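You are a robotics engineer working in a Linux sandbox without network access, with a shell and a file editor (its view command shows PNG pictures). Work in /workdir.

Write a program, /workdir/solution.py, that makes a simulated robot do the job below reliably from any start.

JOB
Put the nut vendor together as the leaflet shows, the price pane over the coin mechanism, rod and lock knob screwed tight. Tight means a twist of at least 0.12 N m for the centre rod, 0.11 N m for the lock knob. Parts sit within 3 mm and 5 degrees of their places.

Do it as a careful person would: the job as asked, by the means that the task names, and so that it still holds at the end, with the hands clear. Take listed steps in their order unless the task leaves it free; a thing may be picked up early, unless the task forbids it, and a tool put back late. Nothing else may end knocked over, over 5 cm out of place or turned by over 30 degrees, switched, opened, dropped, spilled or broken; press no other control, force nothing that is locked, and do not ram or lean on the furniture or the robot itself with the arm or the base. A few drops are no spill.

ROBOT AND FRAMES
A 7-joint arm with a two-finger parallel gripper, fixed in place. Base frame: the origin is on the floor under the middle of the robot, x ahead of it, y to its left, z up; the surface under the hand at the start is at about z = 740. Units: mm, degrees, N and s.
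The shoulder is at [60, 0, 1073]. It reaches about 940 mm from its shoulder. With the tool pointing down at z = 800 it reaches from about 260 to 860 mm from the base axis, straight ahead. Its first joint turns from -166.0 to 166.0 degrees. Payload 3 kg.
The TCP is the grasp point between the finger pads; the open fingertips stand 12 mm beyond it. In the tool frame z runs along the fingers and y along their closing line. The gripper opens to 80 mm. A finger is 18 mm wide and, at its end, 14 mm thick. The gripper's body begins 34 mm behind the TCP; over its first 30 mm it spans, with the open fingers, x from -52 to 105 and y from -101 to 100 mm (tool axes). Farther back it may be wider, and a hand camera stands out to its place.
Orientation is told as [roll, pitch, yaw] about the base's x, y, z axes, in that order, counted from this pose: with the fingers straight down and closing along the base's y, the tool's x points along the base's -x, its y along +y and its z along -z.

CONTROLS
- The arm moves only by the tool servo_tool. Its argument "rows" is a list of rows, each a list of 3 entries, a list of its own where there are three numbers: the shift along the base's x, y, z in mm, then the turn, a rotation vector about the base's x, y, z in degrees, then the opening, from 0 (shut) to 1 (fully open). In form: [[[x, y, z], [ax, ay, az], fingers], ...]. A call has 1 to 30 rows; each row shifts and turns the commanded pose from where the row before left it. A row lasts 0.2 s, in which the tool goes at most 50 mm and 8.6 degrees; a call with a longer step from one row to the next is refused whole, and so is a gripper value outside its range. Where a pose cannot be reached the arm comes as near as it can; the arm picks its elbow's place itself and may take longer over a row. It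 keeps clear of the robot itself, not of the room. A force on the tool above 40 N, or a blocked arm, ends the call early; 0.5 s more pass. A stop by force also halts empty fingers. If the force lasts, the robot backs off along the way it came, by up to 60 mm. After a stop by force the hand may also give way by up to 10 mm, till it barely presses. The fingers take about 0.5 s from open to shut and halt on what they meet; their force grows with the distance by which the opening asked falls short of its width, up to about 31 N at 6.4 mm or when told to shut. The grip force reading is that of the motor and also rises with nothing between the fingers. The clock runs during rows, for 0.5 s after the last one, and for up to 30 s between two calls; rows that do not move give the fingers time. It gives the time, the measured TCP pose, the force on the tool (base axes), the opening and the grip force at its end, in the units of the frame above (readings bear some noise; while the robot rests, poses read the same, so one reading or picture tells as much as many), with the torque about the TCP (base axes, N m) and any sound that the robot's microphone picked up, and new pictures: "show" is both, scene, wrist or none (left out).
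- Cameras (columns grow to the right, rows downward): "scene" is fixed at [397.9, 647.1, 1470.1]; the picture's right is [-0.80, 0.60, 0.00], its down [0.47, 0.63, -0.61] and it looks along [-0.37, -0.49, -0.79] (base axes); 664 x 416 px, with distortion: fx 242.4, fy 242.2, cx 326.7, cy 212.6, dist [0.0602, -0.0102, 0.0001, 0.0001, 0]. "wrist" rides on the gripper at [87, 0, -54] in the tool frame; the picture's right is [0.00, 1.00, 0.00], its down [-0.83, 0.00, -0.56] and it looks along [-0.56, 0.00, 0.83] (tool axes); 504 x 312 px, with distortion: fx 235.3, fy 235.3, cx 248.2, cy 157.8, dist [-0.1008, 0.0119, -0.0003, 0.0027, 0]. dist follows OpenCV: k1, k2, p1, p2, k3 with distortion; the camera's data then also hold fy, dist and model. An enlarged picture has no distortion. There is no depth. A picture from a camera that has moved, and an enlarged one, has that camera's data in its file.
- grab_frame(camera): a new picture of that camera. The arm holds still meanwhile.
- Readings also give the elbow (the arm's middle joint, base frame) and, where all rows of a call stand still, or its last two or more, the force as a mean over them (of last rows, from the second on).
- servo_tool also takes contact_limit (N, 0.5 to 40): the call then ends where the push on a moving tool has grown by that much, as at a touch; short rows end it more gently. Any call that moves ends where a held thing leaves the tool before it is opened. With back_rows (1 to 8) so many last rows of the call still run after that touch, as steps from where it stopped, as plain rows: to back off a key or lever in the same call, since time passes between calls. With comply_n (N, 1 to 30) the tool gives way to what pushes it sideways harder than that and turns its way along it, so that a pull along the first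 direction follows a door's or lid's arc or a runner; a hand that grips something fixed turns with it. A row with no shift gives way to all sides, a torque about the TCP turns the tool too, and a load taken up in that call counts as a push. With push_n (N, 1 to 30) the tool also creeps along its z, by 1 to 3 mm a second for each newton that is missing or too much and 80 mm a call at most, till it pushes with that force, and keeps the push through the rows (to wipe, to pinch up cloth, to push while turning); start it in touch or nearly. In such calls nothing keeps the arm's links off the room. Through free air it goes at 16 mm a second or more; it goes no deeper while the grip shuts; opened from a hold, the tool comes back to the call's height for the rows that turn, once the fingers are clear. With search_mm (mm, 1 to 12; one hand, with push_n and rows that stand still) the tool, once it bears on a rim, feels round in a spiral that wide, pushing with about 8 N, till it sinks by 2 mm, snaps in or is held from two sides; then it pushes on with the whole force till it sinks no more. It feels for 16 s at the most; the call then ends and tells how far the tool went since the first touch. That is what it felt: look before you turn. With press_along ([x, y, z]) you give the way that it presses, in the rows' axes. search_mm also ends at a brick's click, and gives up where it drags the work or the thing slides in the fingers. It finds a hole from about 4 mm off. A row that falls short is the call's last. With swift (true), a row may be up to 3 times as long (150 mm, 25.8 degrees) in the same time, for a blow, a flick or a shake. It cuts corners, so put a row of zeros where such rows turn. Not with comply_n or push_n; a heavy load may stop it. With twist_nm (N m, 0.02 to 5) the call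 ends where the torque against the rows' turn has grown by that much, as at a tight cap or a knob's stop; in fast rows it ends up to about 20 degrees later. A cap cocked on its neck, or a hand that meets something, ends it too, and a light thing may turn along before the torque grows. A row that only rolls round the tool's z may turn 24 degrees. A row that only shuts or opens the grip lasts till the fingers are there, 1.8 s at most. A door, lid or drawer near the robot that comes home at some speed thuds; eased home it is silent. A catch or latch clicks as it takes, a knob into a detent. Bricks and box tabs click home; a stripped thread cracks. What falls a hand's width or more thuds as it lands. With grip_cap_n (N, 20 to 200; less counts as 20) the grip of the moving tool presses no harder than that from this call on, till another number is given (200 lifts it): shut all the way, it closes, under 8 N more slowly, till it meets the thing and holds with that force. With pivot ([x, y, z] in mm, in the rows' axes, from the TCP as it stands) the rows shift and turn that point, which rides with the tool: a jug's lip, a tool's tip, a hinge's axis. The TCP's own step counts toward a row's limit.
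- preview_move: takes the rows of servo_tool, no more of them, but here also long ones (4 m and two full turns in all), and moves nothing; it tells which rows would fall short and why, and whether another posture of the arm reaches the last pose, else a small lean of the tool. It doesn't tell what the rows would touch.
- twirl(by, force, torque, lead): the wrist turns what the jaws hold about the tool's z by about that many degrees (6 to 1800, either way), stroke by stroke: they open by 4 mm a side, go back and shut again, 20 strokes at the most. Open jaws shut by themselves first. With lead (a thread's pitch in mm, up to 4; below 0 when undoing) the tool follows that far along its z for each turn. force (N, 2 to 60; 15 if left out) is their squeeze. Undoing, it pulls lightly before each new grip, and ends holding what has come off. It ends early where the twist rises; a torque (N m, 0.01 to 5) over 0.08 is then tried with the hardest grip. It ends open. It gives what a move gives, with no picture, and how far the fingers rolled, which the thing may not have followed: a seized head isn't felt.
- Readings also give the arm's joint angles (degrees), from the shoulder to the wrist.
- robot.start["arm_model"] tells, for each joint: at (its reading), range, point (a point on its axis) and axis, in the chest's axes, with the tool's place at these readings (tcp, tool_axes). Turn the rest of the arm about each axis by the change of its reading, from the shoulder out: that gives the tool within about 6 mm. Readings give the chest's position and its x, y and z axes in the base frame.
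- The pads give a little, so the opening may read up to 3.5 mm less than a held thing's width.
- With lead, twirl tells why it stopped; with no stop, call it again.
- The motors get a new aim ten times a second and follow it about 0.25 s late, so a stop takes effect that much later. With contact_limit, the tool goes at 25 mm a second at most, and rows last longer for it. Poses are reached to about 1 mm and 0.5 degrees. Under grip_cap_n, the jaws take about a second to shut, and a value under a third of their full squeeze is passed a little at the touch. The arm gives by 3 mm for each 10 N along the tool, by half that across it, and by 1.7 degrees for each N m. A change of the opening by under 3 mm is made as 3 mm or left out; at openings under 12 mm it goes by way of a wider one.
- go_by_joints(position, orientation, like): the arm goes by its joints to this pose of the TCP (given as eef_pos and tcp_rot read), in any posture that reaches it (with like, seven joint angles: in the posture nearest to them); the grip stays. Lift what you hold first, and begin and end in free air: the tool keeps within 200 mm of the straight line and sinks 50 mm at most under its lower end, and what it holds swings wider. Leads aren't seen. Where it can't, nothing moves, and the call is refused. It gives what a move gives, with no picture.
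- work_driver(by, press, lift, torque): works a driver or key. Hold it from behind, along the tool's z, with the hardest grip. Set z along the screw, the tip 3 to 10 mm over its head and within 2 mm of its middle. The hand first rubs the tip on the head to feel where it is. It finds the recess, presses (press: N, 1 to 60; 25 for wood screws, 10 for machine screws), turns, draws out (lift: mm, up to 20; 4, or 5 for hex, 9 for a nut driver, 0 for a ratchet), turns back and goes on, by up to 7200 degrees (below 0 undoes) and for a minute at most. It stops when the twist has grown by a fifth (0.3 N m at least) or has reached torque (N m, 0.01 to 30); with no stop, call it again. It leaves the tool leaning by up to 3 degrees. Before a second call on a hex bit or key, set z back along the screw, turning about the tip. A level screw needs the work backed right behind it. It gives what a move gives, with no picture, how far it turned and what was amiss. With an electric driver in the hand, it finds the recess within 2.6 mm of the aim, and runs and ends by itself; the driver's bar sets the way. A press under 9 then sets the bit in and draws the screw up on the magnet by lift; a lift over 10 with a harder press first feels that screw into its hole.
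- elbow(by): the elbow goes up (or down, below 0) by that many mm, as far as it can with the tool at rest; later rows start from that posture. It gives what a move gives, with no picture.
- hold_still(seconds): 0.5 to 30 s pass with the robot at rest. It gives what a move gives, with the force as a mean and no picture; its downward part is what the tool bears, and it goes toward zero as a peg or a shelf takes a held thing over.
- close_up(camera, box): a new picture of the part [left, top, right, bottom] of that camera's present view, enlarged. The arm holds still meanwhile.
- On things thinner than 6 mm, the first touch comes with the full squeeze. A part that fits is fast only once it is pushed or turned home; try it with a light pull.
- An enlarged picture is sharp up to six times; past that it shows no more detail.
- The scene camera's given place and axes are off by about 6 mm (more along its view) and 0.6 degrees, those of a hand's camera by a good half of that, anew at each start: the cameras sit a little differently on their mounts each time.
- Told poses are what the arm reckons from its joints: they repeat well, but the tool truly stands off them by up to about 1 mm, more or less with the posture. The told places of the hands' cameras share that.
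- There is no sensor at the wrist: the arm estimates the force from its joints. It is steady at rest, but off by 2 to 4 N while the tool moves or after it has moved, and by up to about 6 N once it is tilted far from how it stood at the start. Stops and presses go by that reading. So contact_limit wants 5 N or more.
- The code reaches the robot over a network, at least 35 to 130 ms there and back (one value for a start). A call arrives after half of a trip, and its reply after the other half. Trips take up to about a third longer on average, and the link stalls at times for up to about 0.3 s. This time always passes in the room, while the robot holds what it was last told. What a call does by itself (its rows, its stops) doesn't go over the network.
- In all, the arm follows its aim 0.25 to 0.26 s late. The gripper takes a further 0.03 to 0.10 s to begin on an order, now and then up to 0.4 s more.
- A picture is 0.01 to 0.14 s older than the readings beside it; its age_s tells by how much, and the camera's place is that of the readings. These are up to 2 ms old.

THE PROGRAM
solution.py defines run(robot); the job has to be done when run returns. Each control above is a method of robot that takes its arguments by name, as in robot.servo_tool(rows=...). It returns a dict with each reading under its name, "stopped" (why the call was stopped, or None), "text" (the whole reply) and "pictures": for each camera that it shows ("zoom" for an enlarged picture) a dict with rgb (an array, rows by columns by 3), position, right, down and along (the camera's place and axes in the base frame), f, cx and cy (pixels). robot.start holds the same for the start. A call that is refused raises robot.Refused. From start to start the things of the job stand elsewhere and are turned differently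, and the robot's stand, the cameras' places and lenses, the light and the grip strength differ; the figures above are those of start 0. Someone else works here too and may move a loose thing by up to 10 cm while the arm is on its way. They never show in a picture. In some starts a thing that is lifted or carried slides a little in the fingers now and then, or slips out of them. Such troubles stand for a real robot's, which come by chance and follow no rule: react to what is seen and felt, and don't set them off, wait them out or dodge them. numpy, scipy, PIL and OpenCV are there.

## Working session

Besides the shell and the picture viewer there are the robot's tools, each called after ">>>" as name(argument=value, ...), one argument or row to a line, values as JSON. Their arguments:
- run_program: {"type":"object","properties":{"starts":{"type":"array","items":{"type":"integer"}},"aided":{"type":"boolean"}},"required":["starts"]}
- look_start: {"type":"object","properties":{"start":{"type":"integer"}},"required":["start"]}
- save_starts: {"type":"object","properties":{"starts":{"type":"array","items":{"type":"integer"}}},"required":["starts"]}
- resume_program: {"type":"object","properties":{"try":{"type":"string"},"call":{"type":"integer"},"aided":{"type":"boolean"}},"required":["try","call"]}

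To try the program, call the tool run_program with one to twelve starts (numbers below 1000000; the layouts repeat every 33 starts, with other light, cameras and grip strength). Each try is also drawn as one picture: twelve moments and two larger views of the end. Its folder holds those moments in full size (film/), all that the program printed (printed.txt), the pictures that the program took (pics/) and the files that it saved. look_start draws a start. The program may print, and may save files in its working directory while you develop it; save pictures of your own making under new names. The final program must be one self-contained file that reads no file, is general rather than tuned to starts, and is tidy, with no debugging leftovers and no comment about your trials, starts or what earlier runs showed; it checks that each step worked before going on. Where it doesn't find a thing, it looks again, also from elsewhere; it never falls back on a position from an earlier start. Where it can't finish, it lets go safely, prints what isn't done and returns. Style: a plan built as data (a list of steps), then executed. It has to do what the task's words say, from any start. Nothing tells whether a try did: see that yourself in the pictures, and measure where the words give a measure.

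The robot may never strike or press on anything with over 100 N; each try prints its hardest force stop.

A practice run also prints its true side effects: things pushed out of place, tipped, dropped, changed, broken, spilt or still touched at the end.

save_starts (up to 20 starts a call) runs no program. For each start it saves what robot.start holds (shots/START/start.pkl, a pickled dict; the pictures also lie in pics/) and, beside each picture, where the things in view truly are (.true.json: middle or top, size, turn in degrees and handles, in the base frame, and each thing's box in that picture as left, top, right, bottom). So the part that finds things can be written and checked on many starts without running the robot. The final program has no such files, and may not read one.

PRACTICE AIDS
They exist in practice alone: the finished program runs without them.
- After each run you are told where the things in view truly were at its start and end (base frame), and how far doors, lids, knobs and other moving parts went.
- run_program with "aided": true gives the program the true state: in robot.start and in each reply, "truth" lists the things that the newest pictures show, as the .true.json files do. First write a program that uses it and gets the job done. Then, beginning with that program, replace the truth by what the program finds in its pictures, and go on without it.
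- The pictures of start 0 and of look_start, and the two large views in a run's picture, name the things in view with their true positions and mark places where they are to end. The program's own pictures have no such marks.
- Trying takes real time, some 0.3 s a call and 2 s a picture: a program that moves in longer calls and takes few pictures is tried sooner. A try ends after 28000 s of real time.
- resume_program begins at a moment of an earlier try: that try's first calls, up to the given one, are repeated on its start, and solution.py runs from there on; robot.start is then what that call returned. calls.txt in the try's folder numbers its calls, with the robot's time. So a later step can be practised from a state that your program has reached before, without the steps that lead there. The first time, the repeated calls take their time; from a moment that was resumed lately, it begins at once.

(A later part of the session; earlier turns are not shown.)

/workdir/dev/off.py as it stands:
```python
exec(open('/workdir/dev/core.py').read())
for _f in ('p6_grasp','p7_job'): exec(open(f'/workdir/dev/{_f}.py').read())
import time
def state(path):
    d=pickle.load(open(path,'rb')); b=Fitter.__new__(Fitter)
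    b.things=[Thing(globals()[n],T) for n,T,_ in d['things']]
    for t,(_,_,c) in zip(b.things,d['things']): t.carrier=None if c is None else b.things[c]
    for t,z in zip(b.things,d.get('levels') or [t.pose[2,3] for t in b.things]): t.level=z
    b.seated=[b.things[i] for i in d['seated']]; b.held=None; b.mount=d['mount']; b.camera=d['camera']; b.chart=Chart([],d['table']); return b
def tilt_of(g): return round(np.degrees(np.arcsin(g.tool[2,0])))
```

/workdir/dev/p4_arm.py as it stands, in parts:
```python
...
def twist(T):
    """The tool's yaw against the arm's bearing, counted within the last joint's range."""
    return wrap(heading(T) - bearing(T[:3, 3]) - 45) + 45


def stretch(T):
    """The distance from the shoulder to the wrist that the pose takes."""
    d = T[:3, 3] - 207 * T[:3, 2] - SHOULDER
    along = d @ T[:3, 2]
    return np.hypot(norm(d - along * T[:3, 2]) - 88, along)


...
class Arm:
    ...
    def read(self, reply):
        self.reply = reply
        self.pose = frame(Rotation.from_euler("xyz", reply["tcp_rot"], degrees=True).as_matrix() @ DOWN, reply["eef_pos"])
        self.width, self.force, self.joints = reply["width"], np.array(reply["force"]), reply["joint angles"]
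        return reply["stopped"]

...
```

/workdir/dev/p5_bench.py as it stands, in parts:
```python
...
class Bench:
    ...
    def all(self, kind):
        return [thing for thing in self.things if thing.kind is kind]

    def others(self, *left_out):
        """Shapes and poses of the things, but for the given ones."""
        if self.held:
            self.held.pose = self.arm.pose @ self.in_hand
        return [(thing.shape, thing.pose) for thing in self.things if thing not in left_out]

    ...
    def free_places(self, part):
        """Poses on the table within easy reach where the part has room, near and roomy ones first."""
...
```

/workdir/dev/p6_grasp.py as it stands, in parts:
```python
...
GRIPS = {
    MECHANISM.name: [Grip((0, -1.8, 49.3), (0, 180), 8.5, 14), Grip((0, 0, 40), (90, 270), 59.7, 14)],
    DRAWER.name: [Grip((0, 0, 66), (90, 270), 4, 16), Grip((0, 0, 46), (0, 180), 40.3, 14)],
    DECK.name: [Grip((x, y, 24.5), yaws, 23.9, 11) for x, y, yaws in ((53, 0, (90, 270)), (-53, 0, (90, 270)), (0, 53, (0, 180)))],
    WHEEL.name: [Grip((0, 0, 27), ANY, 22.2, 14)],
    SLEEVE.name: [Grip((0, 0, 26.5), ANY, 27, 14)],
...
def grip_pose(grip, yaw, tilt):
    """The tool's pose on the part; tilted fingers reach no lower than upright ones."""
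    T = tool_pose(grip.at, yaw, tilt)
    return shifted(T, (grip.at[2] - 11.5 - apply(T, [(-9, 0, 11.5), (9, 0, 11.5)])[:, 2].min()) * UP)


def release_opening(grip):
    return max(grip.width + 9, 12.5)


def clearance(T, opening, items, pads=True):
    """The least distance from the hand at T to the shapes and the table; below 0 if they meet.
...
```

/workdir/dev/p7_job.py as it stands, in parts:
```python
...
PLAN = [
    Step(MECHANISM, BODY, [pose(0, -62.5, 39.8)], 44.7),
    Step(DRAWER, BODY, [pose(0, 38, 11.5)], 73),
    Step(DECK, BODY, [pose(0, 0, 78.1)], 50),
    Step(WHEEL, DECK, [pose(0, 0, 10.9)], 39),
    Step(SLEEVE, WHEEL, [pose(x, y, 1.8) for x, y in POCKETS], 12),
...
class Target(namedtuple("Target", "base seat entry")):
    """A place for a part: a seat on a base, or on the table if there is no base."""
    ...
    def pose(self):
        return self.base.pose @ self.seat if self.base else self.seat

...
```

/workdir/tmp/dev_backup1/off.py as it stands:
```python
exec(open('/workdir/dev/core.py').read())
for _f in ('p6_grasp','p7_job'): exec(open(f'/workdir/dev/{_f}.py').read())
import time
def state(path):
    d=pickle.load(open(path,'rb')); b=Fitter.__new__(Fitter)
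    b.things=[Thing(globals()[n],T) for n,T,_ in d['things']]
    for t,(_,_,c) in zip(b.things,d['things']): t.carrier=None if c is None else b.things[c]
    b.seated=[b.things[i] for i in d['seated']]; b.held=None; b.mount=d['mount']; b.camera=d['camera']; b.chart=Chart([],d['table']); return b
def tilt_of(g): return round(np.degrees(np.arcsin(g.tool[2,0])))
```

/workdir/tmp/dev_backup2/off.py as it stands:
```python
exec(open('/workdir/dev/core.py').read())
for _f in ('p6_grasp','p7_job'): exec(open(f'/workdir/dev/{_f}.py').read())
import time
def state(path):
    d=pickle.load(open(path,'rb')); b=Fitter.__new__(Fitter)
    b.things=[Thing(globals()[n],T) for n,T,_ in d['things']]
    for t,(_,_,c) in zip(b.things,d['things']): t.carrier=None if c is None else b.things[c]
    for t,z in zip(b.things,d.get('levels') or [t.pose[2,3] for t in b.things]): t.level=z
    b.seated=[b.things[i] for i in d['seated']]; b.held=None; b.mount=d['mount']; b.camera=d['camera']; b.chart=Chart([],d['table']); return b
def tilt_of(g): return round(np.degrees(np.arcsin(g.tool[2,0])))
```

```bash
cd /workdir && for s in 6 8; do echo S$s; sed -n '/STEP 3/,/STEP 4/p' runs/036_start$s/log.txt | grep "insert\|sits\|TROUBLE\|take width" | cut -c1-105 | head -14; done; echo S4; grep -B3 TROUBLE runs/036_start4/log.txt | cut -c1-110; cat > tmp/a.py <<'EOF'
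exec(open('/workdir/dev/off.py').read())
b=state('runs/036_start7/state5.pkl'); step=PLAN[5]
base=b.all(step.onto)[0]; part=b.all(step.kind)[0]; tg=Target(base,step.seats[0],step.entry); o=b.others(part)
for grip in GRIPS[part.kind.name]:
    for yaw in grip.yaws:
        row=[]
        for tilt in (-34,-22,-8,0,8,22,34):
            tool=grip_pose(grip,yaw,tilt); A=part.pose@tool; B=tg.pose@tool
            pick=min(clearance(A,grip.width+grip.spare,o),clearance(A,grip.width+grip.spare,[(part.shape,part.pose)],False))
            row.append(f"{tilt}:{stretch(A):.0f}/{pick:.0f}/{clearance(B,release_opening(grip),o):.0f}")
        print(' ',yaw,f'tw {twist(A):.0f}>{twist(B):.0f}',' '.join(row))
print(part.pose[:2,3],base.pose[:2,3],len(b.free_places(part)))
EOF
python3 tmp/a.py; cat runs/03[56]*/log.txt | grep -a "recheck \(DECK\|BODY\|WHEEL\|LID\)" | awk '{split($4,a,"/"); if (a[1]<0.62) print $3,$4}' | sort | uniq -c | sort -k2,2 -k1,1nr | awk '{printf "%s %s x%s; ",$2,$3,$1}' | cut -c1-900
```

```text
S6
  #150 take width 20.5 F[ 2.7 -0.5 -1.4]
  #163 insert left -0.0 off(0, 0) F[ 1.5 -0.1  2. ]
    167 sits WHEEL 0.94/397 at [ 459.1 -139.4  829.1] 142.0 d [0.16 0.01 0.  ] [-0.  -0.1 -7.6]
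    167 sits WHEEL 0.68/377 at [ 459.9 -139.2  830.1] 142.5 d [ 0.96  0.21 -1.96] [ 0.8 -2.9 -7.1]
    167 sits WHEEL 0.57/408 at [ 459.1 -139.3  832.6] 147.7 d [ 0.13  0.06 -2.47] [-0.1  0.6 -1.9]
    167 sits WHEEL 0.35/428 at [ 459.3 -139.5  836.9] 152.6 d [ 0.37 -0.14 -2.15] [-2.  0.  3.]
    169 sits WHEEL 0.99/377 at [ 458.1 -139.2  828. ] 142.1 d [-0.88  0.16 -1.06] [ 0.2  0.1 -7.5]
    169 sits WHEEL 0.99/378 at [ 458.  -139.2  828.2] 142.1 d [-0.91  0.14 -3.93] [ 0.   0.2 -7.5]
    169 sits WHEEL 0.67/387 at [ 459.2 -139.9  834.7] 143.1 d [ 0.24 -0.51 -0.36] [-0.8 -3.2 -6.5]
    169 sits WHEEL 0.62/387 at [ 459.2 -139.7  835.5] 142.9 d [ 0.28 -0.32 -3.61] [-0.1 -3.3 -6.7]
  #169 sits False
TROUBLE the wheel does not sit on its seat
    174 sits WHEEL 0.99/387 at [ 458.6 -138.8  828.5] 142.0 d [-0.06 -0.13 -0.7 ] [-0.1  0.1 -7.7]
    174 sits WHEEL 0.99/387 at [ 458.6 -138.8  828.7] 142.0 d [-0.08 -0.12 -3.58] [-0.1  0.1 -7.7]
S8
  #133 take width 20.4 F[-1.3 -0.5 -2.3]
  #146 insert left 0.2 off(0, 0) F[-1.2 -1.2  4.9]
    150 sits WHEEL 0.92/394 at [531.2 192.2 828.9] -158.9 d [0.33 0.77 0.08] [ 0.1 -0.1  6.1]
    150 sits WHEEL 0.92/395 at [531.1 192.2 828.9] -158.9 d [ 0.31  0.75 -2.88] [ 0.1 -0.1  6.1]
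    150 sits WHEEL 0.66/391 at [531.8 192.7 829.9] -159.1 d [ 0.95  1.26 -4.92] [ 1.7 -2.4  5.9]
    150 sits WHEEL 0.36/404 at [531.1 192.3 834.7] -165.5 d [ 0.24  0.86 -4.07] [ 1.2  0.2 -0.5]
    152 sits WHEEL 1.00/378 at [530.8 192.  828.3] -158.8 d [-0.07  0.51 -0.47] [-0.3 -0.3  6.2]
    152 sits WHEEL 0.99/378 at [530.7 191.9 828.5] -158.8 d [-0.07  0.48 -3.34] [-0.4 -0.3  6.2]
    152 sits WHEEL 0.99/378 at [530.7 191.9 828.6] -158.8 d [-0.08  0.46 -6.21] [-0.4 -0.3  6.2]
    152 sits WHEEL 0.69/387 at [531.1 192.9 834.8] -159.0 d [ 0.26  1.41 -4.02] [ 3.1 -1.3  5.9]
  #152 sits False
TROUBLE the wheel does not sit on its seat
    157 sits WHEEL 0.95/377 at [530.5 192.1 828.3] -158.8 d [ 0.02  0.37 -0.83] [0.3 0.1 6.1]
    157 sits WHEEL 0.94/377 at [530.5 192.1 828.4] -158.8 d [-0.    0.36 -3.74] [0.2 0.2 6.1]
S4
    392 recheck PANE_RACK 0.98/802 at [700.8  69.8 740.4] 131.7 d [-0.22 -0.16  0.36] [ 0. -0. -0.]
  #392 approach cost 3.8 at(0, 0, 89) tilt 0 tw -55>33 st 572 early 0
   #393 stop: stopped in row 1: the force on the tool changed by as much as was aske
TROUBLE the fingers do not get down to the clear pane
  90 tw -27>33 -34:246/-8/8 -22:250/-6/9 -8:268/-10/9 0:286/-12/8 8:307/-12/8 22:352/-14/7 34:396/-17/8
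  270 tw 153>213 -34:396/-17/8 -22:352/-14/7 -8:307/-12/8 0:286/-12/8 8:268/-10/9 22:250/-6/9 34:246/-4/8
[ 310.   -282.91] [ 459.58 -239.66] 325
BODY 0.00/0 x1; DECK 0.59/87 x3; DECK 0.33/67 x2; DECK 0.39/69 x2; DECK 0.57/84 x2; DECK 0.57/88 x2; DECK 0.57/93 x2; DECK 0.59/95 x2; DECK 0.60/88 x2; DECK 0.60/94 x2; DECK 0.18/66 x1; DECK 0.20/76 x1; DECK 0.22/74 x1; DECK 0.22/76 x1; DECK 0.22/79 x1; DECK 0.22/82 x1; DECK 0.23/56 x1; DECK 0.23/71 x1; DECK 0.23/83 x1; DECK 0.23/95 x1; DECK 0.24/68 x1; DECK 0.24/74 x1; DECK 0.26/65 x1; DECK 0.26/68 x1; DECK 0.27/78 x1; DECK 0.27/79 x1; DECK 0.27/88 x1; DECK 0.28/64 x1; DECK 0.28/68 x1; DECK 0.28/90 x1; DECK 0.29/69 x1; DECK 0.29/72 x1; DECK 0.29/77 x1; DECK 0.30/86 x1; DECK 0.30/87 x1; DECK 0.31/61 x1; DECK 0.31/65 x1; DECK 0.32/87 x1; DECK 0.34/88 x1; DECK 0.35/77 x1; DECK 0.36/89 x1; DECK 0.37/70 x1; DECK 0.38/66 x1; DECK 0.38/68 x1; DECK 0.39/61 x1; DECK 0.39/70 x1; DECK 0.55/145 x1; DECK 0.56/148 x1; DECK 0.56/95 x1; DECK 0.57/87 x1; DECK 0.57/90 x1; DECK 0.57/97 x1; DECK 0.58/89 x1
```

```bash
cd /workdir && sed -n '/STEP 3/,/STEP 4/p' runs/036_start6/log.txt | grep "inhand\|take W\|recheck W\|approach\|sits T\|sits F\|insert" | cut -c1-100;  sed -n '/STEP 3/,/STEP 4/p' runs/036_start8/log.txt | grep "inhand\|take W\|recheck W" | cut -c1-100 | head -4; grep -a SEEK runs/03[056]*/log.txt | cut -c1-80; grep -a "JAM" runs/036_start{3,6,8}/log.txt | cut -c6-70
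```

```text
    146 recheck WHEEL 0.95/474 at [ 302.5 -226.4  739.8] 125.4 d [ 0.83 -1.23 -0.18] [ 0.   0.  -0.1
  #146 approach cost 2.3 at(0, 0, 27) tilt 0 tw 18>19 st 263 early 0
    149 take WHEEL 0.95/373 at [ 302.6 -226.2  740.6] 125.3 d [0.47 0.45 0.68] [ 0.  -0.1 -0.2]
    152 inhand WHEEL 0.73/381 at [ 483.6 -137.   888.3] 150.0 d [ 0.1   0.31 -0.24] [0.2 0.2 0. ]
    155 inhand WHEEL 0.73/375 at [ 458.5 -140.4  880.4] 149.3 d [ 0.23 -0.12 -0.1 ] [-0.1 -0.  -0.2]
  #163 insert left -0.0 off(0, 0) F[ 1.5 -0.1  2. ]
  #169 sits False
  #176 sits False
    178 recheck WHEEL 0.91/393 at [ 458.9 -139.9  829. ] 142.0 d [ 0.45 -0.42  0.55] [-0.   0.  -0.1
  #178 approach cost 1.7 at(0, 0, 27) tilt 0 tw -34>-26 st 335 early 0
    181 take WHEEL 0.91/250 at [ 459.5 -139.7  829.2] 141.8 d [ 0.14 -0.08  0.14] [ 0.   0.  -0.2]
    184 inhand WHEEL 0.89/343 at [ 472.  -151.6  888. ] 148.3 d [-0.08  0.48  0.61] [ 0.3  0.3 -0.9]
    187 inhand WHEEL 0.89/343 at [ 459.2 -139.4  880.8] 149.8 d [ 0.09  0.3  -0.35] [ 0.   0.1 -0. ]
  #190 insert left 0.2 off(0, 0) F[ 1.7 -1.2  1.1]
  #196 sits False
  #203 sits False
    205 recheck WHEEL 0.90/389 at [ 458.5 -139.2  829. ] 143.3 d [0.59 0.4  0.65] [ 0.1 -0.   0. ]
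  #205 approach cost 2.0 at(0, 0, 27) tilt 0 tw 73>-41 st 334 early 0
    208 take WHEEL 0.88/269 at [ 458.5 -138.6  829.4] 141.5 d [-0.19  0.54  0.38] [-0.  -0.1 -2. ]
    211 inhand WHEEL 0.86/349 at [ 463.2 -148.9  888.2] 29.7 d [-0.66  0.12  0.29] [-0.3 -0.1 -0.1]
    214 inhand WHEEL 0.87/359 at [ 459.1 -138.2  880.5] 29.4 d [ 0.09  0.35 -0.05] [-0.1 -0.   0. ]
  #224 insert left 0.3 off(0, 0) F[ 2.4 -0.2  1.5]
  #228 sits True
    129 recheck WHEEL 0.94/473 at [424.5  60.1 740.2] 153.0 d [0.58 0.06 0.18] [ 0. -0. -0.]
    132 take WHEEL 0.95/375 at [424.3  60.5 740.3] 153.1 d [-0.22  0.38  0.06] [-0.1 -0.   0.2]
    135 inhand WHEEL 0.75/379 at [549.1 209.4 887.2] -165.0 d [ 0.44 -0.18 -0.41] [0.1 0.1 0.3]
    138 inhand WHEEL 0.74/380 at [530.3 190.9 880. ] -164.5 d [ 0.16 -0.11 -0.01] [-0.  -0.   0.6]
runs/035_start5/log.txt:  #223 seek SEEK chute cover [388. 341. 750.]
runs/035_start5/log.txt:  #459 seek SEEK lid [579. 488. 751.]
runs/036_start6/log.txt:  #687 seek SEEK lock knob [823. 322. 750.]
036_start3/log.txt:  #229 insert JAM left 13.6 off(0, 0) F[-1.7 -
036_start3/log.txt:  #241 insert JAM left 14.6 off(0, 0) F[-0.1 -
036_start3/log.txt:  #401 insert JAM left 3.5 off(0, 0) F[-1.2 -1
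036_start6/log.txt:  #499 insert JAM left 2.5 off(0, 0) F[ 1.4 -1
036_start6/log.txt:  #536 insert JAM left 3.5 off(0, 0) F[ 0.9 -0
036_start8/log.txt:  #263 insert JAM left 8.4 off(0, 0) F[-2.6 -2
036_start8/log.txt:  #467 insert JAM left 6.1 off(0, 0) F[-1.2  0
036_start8/log.txt:  #496 insert JAM left 5.5 off(0, 0) F[-1.6  0
```

```bash
cd /workdir && wc -l dev/*.py
```

```text
    37 dev/cal.py
   106 dev/core.py
    38 dev/mk.py
    10 dev/off.py
   204 dev/p1_geom.py
   209 dev/p2_vision.py
   121 dev/p3_parts.py
   193 dev/p4_arm.py
   403 dev/p5_bench.py
   107 dev/p6_grasp.py
   385 dev/p7_job.py
    14 dev/t_cal.py
    17 dev/t_job.py
    11 dev/t_pane.py
     6 dev/t_stock.py
    12 dev/t_tight.py
    16 dev/t_x.py
   113 dev/tail.py
    12 dev/vl.py
    42 dev/xl.py
  2056 total
```

```bash
cd /workdir && cat dev/p7_job.py
```

```text
# ---------------------------------------------------------------- the job

# onto: the part that takes it; seats: its poses on that part; entry: how far above a seat they first meet
Step = namedtuple("Step", "kind onto seats entry thread", defaults=(None,))

# depth: how far the part is screwed down from its seat; torque: the twist at which it counts as tight
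# squeeze: a grip under which the pads begin to slide on the part at about one and a half times that twist
Thread = namedtuple("Thread", "depth torque squeeze")

PLAN = [
    Step(MECHANISM, BODY, [pose(0, -62.5, 39.8)], 44.7),
    Step(DRAWER, BODY, [pose(0, 38, 11.5)], 73),
    Step(DECK, BODY, [pose(0, 0, 78.1)], 50),
    Step(WHEEL, DECK, [pose(0, 0, 10.9)], 39),
    Step(SLEEVE, WHEEL, [pose(x, y, 1.8) for x, y in POCKETS], 12),
    Step(COVER, DECK, [pose(0, 0, 35)], 15),
    Step(ROD, DECK, [pose(0, 0, 43.9)], 6, Thread(6, 0.12, 60)),
    Step(POST, DECK, [pose(x, y, 10.9) for x, y in CORNERS], 16),
    Step(PRICE_PANE, DECK, [pose(0, -54.6, 26.8)], 94),
    Step(PANE, DECK, [pose(yaw=yaw) @ pose(0, -54.6, 26.8) for yaw in (90, 180, 270)], 94),
    Step(LID, DECK, [pose(0, 0, 113.8)], 34),
    Step(KNOB, LID, [pose(0, 0, 28.3)], 7, Thread(6.8, 0.11, 20)),
]

PITCH = 1.0
OFFSETS = [(0, 0), (0, 0), (0.8, 0), (-0.8, 0), (0, 0.7), (0, -0.7), (1.6, 0), (-1.6, 0)]


class Target(namedtuple("Target", "base seat entry")):
    """A place for a part: a seat on a base, or on the table if there is no base."""

    @property
    def pose(self):
        return self.base.pose @ self.seat if self.base else self.seat

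    @property
    def level(self):
        return self.seat[2, 3] + (self.base.level if self.base else 0)


class Fitter(Bench):
    """Takes the parts one by one and sets them on their seats."""

    def __init__(self, robot):
        super().__init__(robot)
        self.seated = []
        self.grasp, self.home, self.gripped = None, None, 0.0

    # ------------------------------------------------------------ taking

    def approach(self, part, target, shunned):
        """Hovers over the part with a grasp that suits the target, once the part is seen to be there."""
        sign = part.carrier if part.shape.clear else part
        for _ in range(4):
            before = upright(part.pose, part.level)
            grasp = choose_grasp(part.kind, before, target.pose, target.entry, self.others(part), shunned)
            if grasp is None:
                return None
            self.arm.opening = grasp.grip.width + grasp.grip.spare
            self.travel(shifted(before @ grasp.tool, HOVER * UP))
            if not self.recheck(sign):
                self.seek(part if part.kind.colour else part.carrier)
            elif norm(part.pose[:3, 3] - before[:3, 3]) < 5:
                part.pose = part.pose if part.kind.period else part.pose @ pose(yaw=yaw_of(before) - yaw_of(part.pose))
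                return grasp
        raise Trouble(f"the {part.kind.name} is not where it is expected")

    def take(self, part, grasp):
        """Closes the fingers on the part and lifts it."""
        arm = self.arm
        T = upright(part.pose, part.pose[2, 3]) @ grasp.tool
        aim = arm.corrected(T)
        arm.follow([*line(arm.aim, shifted(aim, 30 * UP)), *line(shifted(aim, 30 * UP), aim, 5)], contact_limit=8)
        missed = arm.error(T)
        if norm(missed) > 3:
            raise Trouble(f"the fingers do not get down to the {part.kind.name}")
        arm.fingers(0)
        if abs(arm.width + 1 - grasp.grip.width) > min(2.5, 0.6 * grasp.grip.width):
            raise Trouble(f"the fingers did not close on the {part.kind.name}")
        seat = upright(part.pose, part.level)
        self.home = Target(part.carrier, inv(part.carrier.pose) @ seat if part.carrier else seat, 15 if part.carrier else 0)
        self.held, self.grasp, self.gripped, part.carrier = part, grasp, arm.width, None
        self.in_hand = shifted(inv(grasp.tool), missed[:3] @ T[:3, :3] * (1, 0, 1))
        others = self.others(part)
        if not part.shape.clear:
            found = fit([self.picture(part.corners, 5)], part.shape, part.pose, (0.6, 0.4, 0.3, 0.5, 0.05, 1.0), others,
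                        about=grasp.tool[:3, 3], axes=arm.pose[:3, :3])
            if found.share >= part.kind.enough:
                self.in_hand = inv(arm.pose) @ found.pose
        if not self.lift(25):
            self.release(self.home, 0)
            raise Trouble(f"the {part.kind.name} did not come up")

    def lift(self, height):
        """Draws the held part straight up; if it is caught, eases it back and gives False."""
        arm, start = self.arm, self.arm.aim
        step, limit = (1.5, 9) if self.held.kind in (ROD, KNOB) else (4, 20)
        stopped = arm.shift(height * UP, step, contact_limit=limit)
        self.check_hold()
        if stopped:
            arm.move(start, 2, contact_limit=limit)
        return not stopped

    def check_hold(self):
        if self.arm.width < 0.5 * self.gripped:
            raise Trouble(f"the {self.held.kind.name} slipped out")

    def look_at_pane(self):
        """The pose of the held pane, which the camera sees edge-on, from the two ends of its nearer edge."""
        tool = self.arm.pose
        T = tool @ inv(self.grasp.tool)
        along, across, up = T[:3, 0], tool[:3, 1], T[:3, 2]
        side = np.sign(along @ tool[:3, 0]) * self.held.shape.high[0]
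        rows, errors = list(np.diag([1, 0.25, 1])), [0, 0, 0]
        lean = 0.0
        for height, reach, second in ((CHAMFER, 18, 0), (self.held.shape.high[2] - CHAMFER, 10, 1.4 * CHAMFER)):
            corner = apply(T, (side, 0, height))
            view = self.picture(corner[None], reach + 4)
            end = view.strip_end(corner, across, reach, second)
            if not second:
                lean = view.strip_offset(end + np.arange(2, 12, 0.5)[:, None] * up, across)
            normal = unit(np.cross(across, end - view.eye)) / 0.15
            rows.append([along @ normal, up @ normal, np.radians(np.cross(across, corner - tool[:3, 3]) @ normal)])
            errors.append((end - corner) @ normal)
        forward, rise, swing = np.linalg.lstsq(np.array(rows), np.array(errors), rcond=None)[0]
        return nudged(T, np.r_[forward * along + rise * up + lean * across, swing * across], tool[:3, 3])

    def look_at_part(self):
        """The pose of the held part, which may have slid down or swung in the fingers."""
        part, tool = self.held, self.arm.pose
        others = self.others(part)
        view = self.picture(np.vstack([part.corners, part.corners - 8 * UP]), 3)
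        options = dict(about=self.grasp.tool[:3, 3], axes=tool[:3, :3])
        fits = [fit([view], part.shape, part.pose, (0.3, 0.3, 0.3, 0.5, 0.5, 0.5), others, **options)]
        across = np.cross(tool[:3, 1], UP)
        for drops in np.arange(1, 13, 0.5).reshape(3, -1):
            swung = [nudged(part.pose, np.r_[0, 0, 0, angle * tool[:3, 1]], tool[:3, 3]) for angle in (-3, 0, 3)]
            shifts = np.array([x * across - z * UP for x in np.arange(-1.5, 1.6, 0.5) for z in drops])
            for start in scan(view, part.shape, swung, shifts, 0.6, others):
                fits.append(fit([view], part.shape, start, (1, 0.3, 1, 1, 2, 0.5), others, **options))
        return max(fits, key=lambda f: f.share + 0.06 * (f is fits[0])).pose

    def look_in_hand(self):
        self.check_hold()
        self.in_hand = inv(self.arm.pose) @ (self.look_at_pane() if self.held.shape.clear else self.look_at_part())

    # ------------------------------------------------------------ placing

    def mouth(self, target):
        """The pose at which the held part enters its seat; for a pane, between the tops of its posts."""
        T = shifted(target.pose, target.entry * UP)
        if not (self.held.shape.clear and target.base.kind is DECK):
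            return T
        tops = []
        for side in (-1, 1):
            foot = apply(target.pose, (side * CORNERS[-1][0], 0, 0))
            post = min(self.all(POST), key=lambda thing: norm(thing.pose[:3, 3] - foot))
            view = self.picture(post.corners[post.corners[:, 2] > post.middle[2]], 10)
            found = fit([view], post.shape, post.pose, (0.3, 0.3, 0.3, 0.6, 0.6, 2), self.others(post), about=np.zeros(3))
            tops.append(apply(found.pose if found.share >= POST.enough else post.pose, (0, 0, post.shape.high[2])))
        along = tops[1] - tops[0]
        return pose(*np.mean(tops, 0)[:2], T[2, 3], np.degrees(np.arctan2(along[1], along[0])))

    def plain_behind(self, T):
        """Whether the held part's nearer edge would show against the bare table, with the tool at T."""
        eye, corners = (T @ self.camera)[:3, 3], self.held.shape.corners
        ends = apply(T @ self.in_hand, corners[apply(self.in_hand, corners)[:, 0] > 0])
        rays = (ends[:, None] + 0.06 * norm(ends - eye)[:, None, None] * np.vstack([np.eye(3), -np.eye(3)])).reshape(-1, 3) - eye
        ground = eye + rays * (TABLE + 1 - eye[2]) / np.minimum(rays[:, 2:], -1)
        hidden = any(shape.hides(apply(inv(place), ground), apply(inv(place), eye)).any() for shape, place in self.others(self.held))
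        return not hidden and all(map(self.chart.on_table, ground))

    def lookouts(self, T, target):
        """Poses beside and above T from which the held part neither hides its base nor shows against it."""
        if self.held.shape.clear:
            outward = target.pose[:3, 1] * (-1 if target.seat[:3, 3] @ target.seat[:3, 1] < 0 else 1)
            asides = [distance * outward for distance in (45, 60, 75, 95, 120, -100, -125, 150)]
        else:
            asides = [min(0, 30 - apply(self.in_hand, self.held.shape.corners)[:, 0].max()) * unit(T[:3, 0] * (1, 1, 0))]
        rise = max(0, self.headroom(T))
        poses = [within_reach(shifted(T, aside + max(rise, self.headroom(shifted(T, aside))) * UP)) for aside in asides]
        return sorted(poses, key=lambda place: not self.plain_behind(place))[:4]

    def insert(self, target, turned, early, offset):
        """Lines the held part up just over its seat and lowers it; gives how far above the seat it stopped."""
        arm, spin = self.arm, pose(yaw=turned)
        above = shifted(target.pose @ spin, (target.entry + 20) * UP) @ inv(self.in_hand)
        ends = []
        for lookout in self.lookouts(above, target):
            self.travel(lookout)
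            self.look_in_hand()
            ends.append(apply(self.in_hand, self.held.shape.corners))
            if any(np.abs(ends[-1] - earlier).max() < 1.5 for earlier in ends[:-1]):
                break
        high = within_reach(shifted(above, (arm.aim[2, 3] - above[2, 3]) * UP))
        if target.base and not self.recheck(target.base, 10):
            raise Trouble(f"the {target.base.kind.name} is not where it is expected")
        near = arm.corrected(shifted(target.pose @ spin, (target.entry + 12) * UP) @ inv(self.in_hand))
        if arm.follow([*line(arm.aim, high, 8), *line(high, near, 8)], contact_limit=10):
            raise Trouble(f"the {self.held.kind.name} met something over its seat")
        if not self.held.shape.clear:
            self.look_in_hand()
        if target.base and self.recheck(target.base, 4) is False:
            raise Trouble(f"the {target.base.kind.name} is not where it is expected")
        tip, back = self.in_hand[:3, 3], inv(self.in_hand)
        mouth = shifted(self.mouth(target) @ spin, (arm.pose[:3, :2] @ offset) * (1, 1, 0))
        over, seat = shifted(mouth, 3.5 * UP) @ back, target.pose @ spin @ back
        stopped = arm.move(arm.corrected(over), 5, contact_limit=10) or arm.land(over, tip)
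        inside = shifted(arm.aim, -7 * UP)
        bottom = shifted(arm.aim, seat[:3, 3] - over[:3, 3] + (early or -2.5) * UP)
        stopped = stopped or arm.follow([*line(arm.aim, inside, 2), *line(inside, bottom, 3)], contact_limit=6.5)
        if stopped and -arm.error(seat, tip)[2] > early + 2:
            arm.move(bottom, 3, contact_limit=6.5)
        self.check_hold()
        return -arm.error(seat, tip)[2] - early

    def release(self, target, turned):
        """Lets the held part go at the target and draws the fingers up."""
        arm, part = self.arm, self.held
        arm.move(shifted(arm.aim, max(0, arm.at[2] - arm.aim[2, 3]) * UP))
        self.held, part.carrier, part.level = None, target.base, target.level
        part.pose = target.pose @ pose(yaw=turned)
        for wider in (0, 6, 12):
            arm.fingers(release_opening(self.grasp.grip) + wider)
            if not arm.shift(HOVER * UP, 5, contact_limit=10):
                return
        raise Trouble(f"the fingers do not come clear of the {part.kind.name}")

    def put(self, target, turned, early):
        """Sets the held part on its seat; where it meets an edge, it is lined up anew."""
        for offset in OFFSETS:
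            if self.insert(target, turned, early, offset) < max(2.5, 0.12 * target.entry) or not self.lift(12):
                return self.release(target, turned)
        raise Trouble(f"the {self.held.kind.name} does not go in")

    def sits(self, part, target):
        """Looks whether a part sits on the target; if it is seen elsewhere near by, notes that."""
        period = part.kind.period or 1
        T = target.pose @ pose(yaw=period * round((yaw_of(part.pose) - yaw_of(target.pose)) / period))
        for turned in (0, 60):
            if turned:
                self.overlook(part.middle, turned)
            view = self.picture(np.vstack([part.corners, part.corners + 8 * UP]), 5)
            fits = [fit([view], part.shape, shifted(T, rise * UP), (1, 1, 1, 1, 1, 2), self.others(part)) for rise in (0, 3, 6, 10)]
            found = max(fits, key=lambda f: f.share + 0.08 * (f is fits[0]))
            off = apply(found.pose, part.shape.middle) - apply(T, part.shape.middle)
            askew = turn_between(T, found.pose) * (1, 1, part.kind.period > 0)
            if found.share >= part.kind.enough and norm(off) < 2.6 and norm(askew) < 4:
                part.pose, part.level = upright(found.pose, T[2, 3]) if part.kind is WHEEL else T, target.level
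                return True
        if found.share >= part.kind.enough:
            part.pose, part.level = found.pose, found.pose[2, 3]
        return False

    def screw(self, part, thread, target):
        """Turns a part down its thread till the twist has twice risen over what counts as tight, then on till the pads slide."""
        arm, grip = self.arm, GRIPS[part.kind.name][0]
        home = target._replace(seat=shifted(target.seat, -thread.depth * UP))
        at = apply(target.pose, grip.at)
        T = tool_pose(at, bearing(at) + 100)
        arm.opening = grip.width + grip.spare
        self.travel(shifted(T, HOVER * UP))
        if arm.move(arm.corrected(T), 5, contact_limit=8):
            raise Trouble(f"the fingers met something on the way to the {part.kind.name}")
        stops = 0
        for by in (1080, 1080, 540, 360, 360):
            stops = stops + 1 if arm.twirl(by, thread.squeeze, 1.4 * thread.torque, PITCH) else 0
            if stops == 2:
                break
        arm.roll(60 - twist(arm.aim))
        arm.shift((apply(home.pose, grip.at)[2] + 2 - arm.at[2]) * UP, 2, contact_limit=8)
        arm.fingers(0, grip_cap_n=thread.squeeze)
        gripped = abs(arm.width + 1 - grip.width) < 2.5
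        arm.roll(-70, 4)
        arm.fingers(grip.width + grip.spare, grip_cap_n=200)
        arm.shift(HOVER * UP, 5, contact_limit=10)
        if not (self.sits(part, home) and gripped):
            raise Trouble(f"the {part.kind.name} did not screw tight")

    # ------------------------------------------------------------ the steps

    def recover(self, target):
        """After a trouble: notes where a part that slipped out should have come down, and gets the hand clear."""
        arm, part = self.arm, self.held
        if part and arm.width < 0.5 * self.gripped:
            fell = upright(arm.pose @ self.in_hand, TABLE)
            place = next((place for place in (self.home, target) if norm((place.pose - fell)[:2, 3]) < 15), Target(None, fell, 0))
            self.held, part.carrier, part.level, part.pose = None, place.base, place.level, place.pose
        if not self.held:
            arm.fingers(max(arm.opening, arm.width + 10))
        arm.move(within_reach(shifted(arm.aim, HOVER * UP)), 5, contact_limit=15)

    def put_back(self):
        self.put(self.home, 0, 0)

    def halfway(self, part, target):
        """A place on the table where the part can be set down, to be taken with a grasp that suits the target."""
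        others = self.others(part)
        for place, yaw in itertools.product(self.free_places(part)[:20], (0, 180)):
            T = place @ pose(yaw=yaw)
            if choose_grasp(part.kind, part.pose, T, 0, others) and choose_grasp(part.kind, T, target.pose, target.entry, others):
                return Target(None, T, 0)
        return None

    def bring(self, part, target, shunned):
        """Takes the part and sets it on the target; False if no one grasp serves for both."""
        grasp = self.approach(part, target, shunned)
        if grasp:
            shunned.append(grasp.tool)
            self.take(part, grasp)
            self.put(target, grasp.turn, grasp.early)
        return grasp is not None

    def seat(self, part, target, shunned):
        """Gets a part onto its seat, by way of the table if it needs two grasps."""
        if part.carrier is target.base and self.sits(part, target):
            return
        if not self.bring(part, target, shunned):
            halfway = None if part.shape.clear else self.halfway(part, target)
            if not (halfway and self.bring(part, halfway, []) and self.bring(part, target, [])):
                raise Trouble(f"there is no way to grasp the {part.kind.name}")
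        if not self.sits(part, target):
            raise Trouble(f"the {part.kind.name} does not sit on its seat")

    def persist(self, action, target):
        """Carries out an action at the target, starting afresh after each trouble."""
        trouble = None
        for _ in range(5):
            try:
                if self.held:
                    self.put_back()
                if trouble:
                    self.locate(target.base)
                return action()
            except Trouble as error:
                trouble = error
                self.recover(target)
        raise trouble

    def do(self, step):
        """Fills the step's seats, the farthest first, each with the nearest part that is left."""
        base = self.all(step.onto)[0]
        for seat in sorted(step.seats, key=lambda seat: -radius((base.pose @ seat)[:3, 3])):
            part = min((thing for thing in self.all(step.kind) if thing not in self.seated), key=lambda thing: radius(thing.middle))
            target = Target(base, seat, step.entry)
            self.persist(functools.partial(self.seat, part, target, []), target)
            if step.thread:
                self.persist(functools.partial(self.screw, part, step.thread, target), target)
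            self.seated.append(part)

    def stand_clear(self):
        """Sets down what is still held and raises the hand over everything."""
        if self.held:
            with contextlib.suppress(Trouble):
                self.put_back()
        if self.held:
            with contextlib.suppress(Trouble):
                self.lay_down()
        self.arm.shift(max(0, self.headroom(self.arm.aim) + 60) * UP, 8, contact_limit=15)

    def lay_down(self):
        """Lowers the held part onto a free place of the table till it touches, and lets it go."""
        part, arm = self.held, self.arm
        for place in [T for T in self.free_places(part) if reachable(T @ inv(self.in_hand))][:1]:
            self.travel(shifted(place, 30 * UP) @ inv(self.in_hand))
        arm.shift((TABLE - (arm.pose @ self.in_hand)[2, 3] - 3) * UP, 4, contact_limit=6.5)
        self.release(Target(None, arm.pose @ self.in_hand, 0), 0)


def run(robot):
    fitter, done = Fitter(robot), 0
    try:
        fitter.take_stock()
        for step in PLAN:
            fitter.do(step)
            done += 1
    except Trouble as trouble:
        print(f"Stopped: {trouble}.")
    fitter.stand_clear()
    if done < len(PLAN):
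        print("Not done:", ", ".join(step.kind.name for step in PLAN[done:]))
    else:
        print("The nut vendor is put together; the rod and the lock knob are screwed tight.")
```

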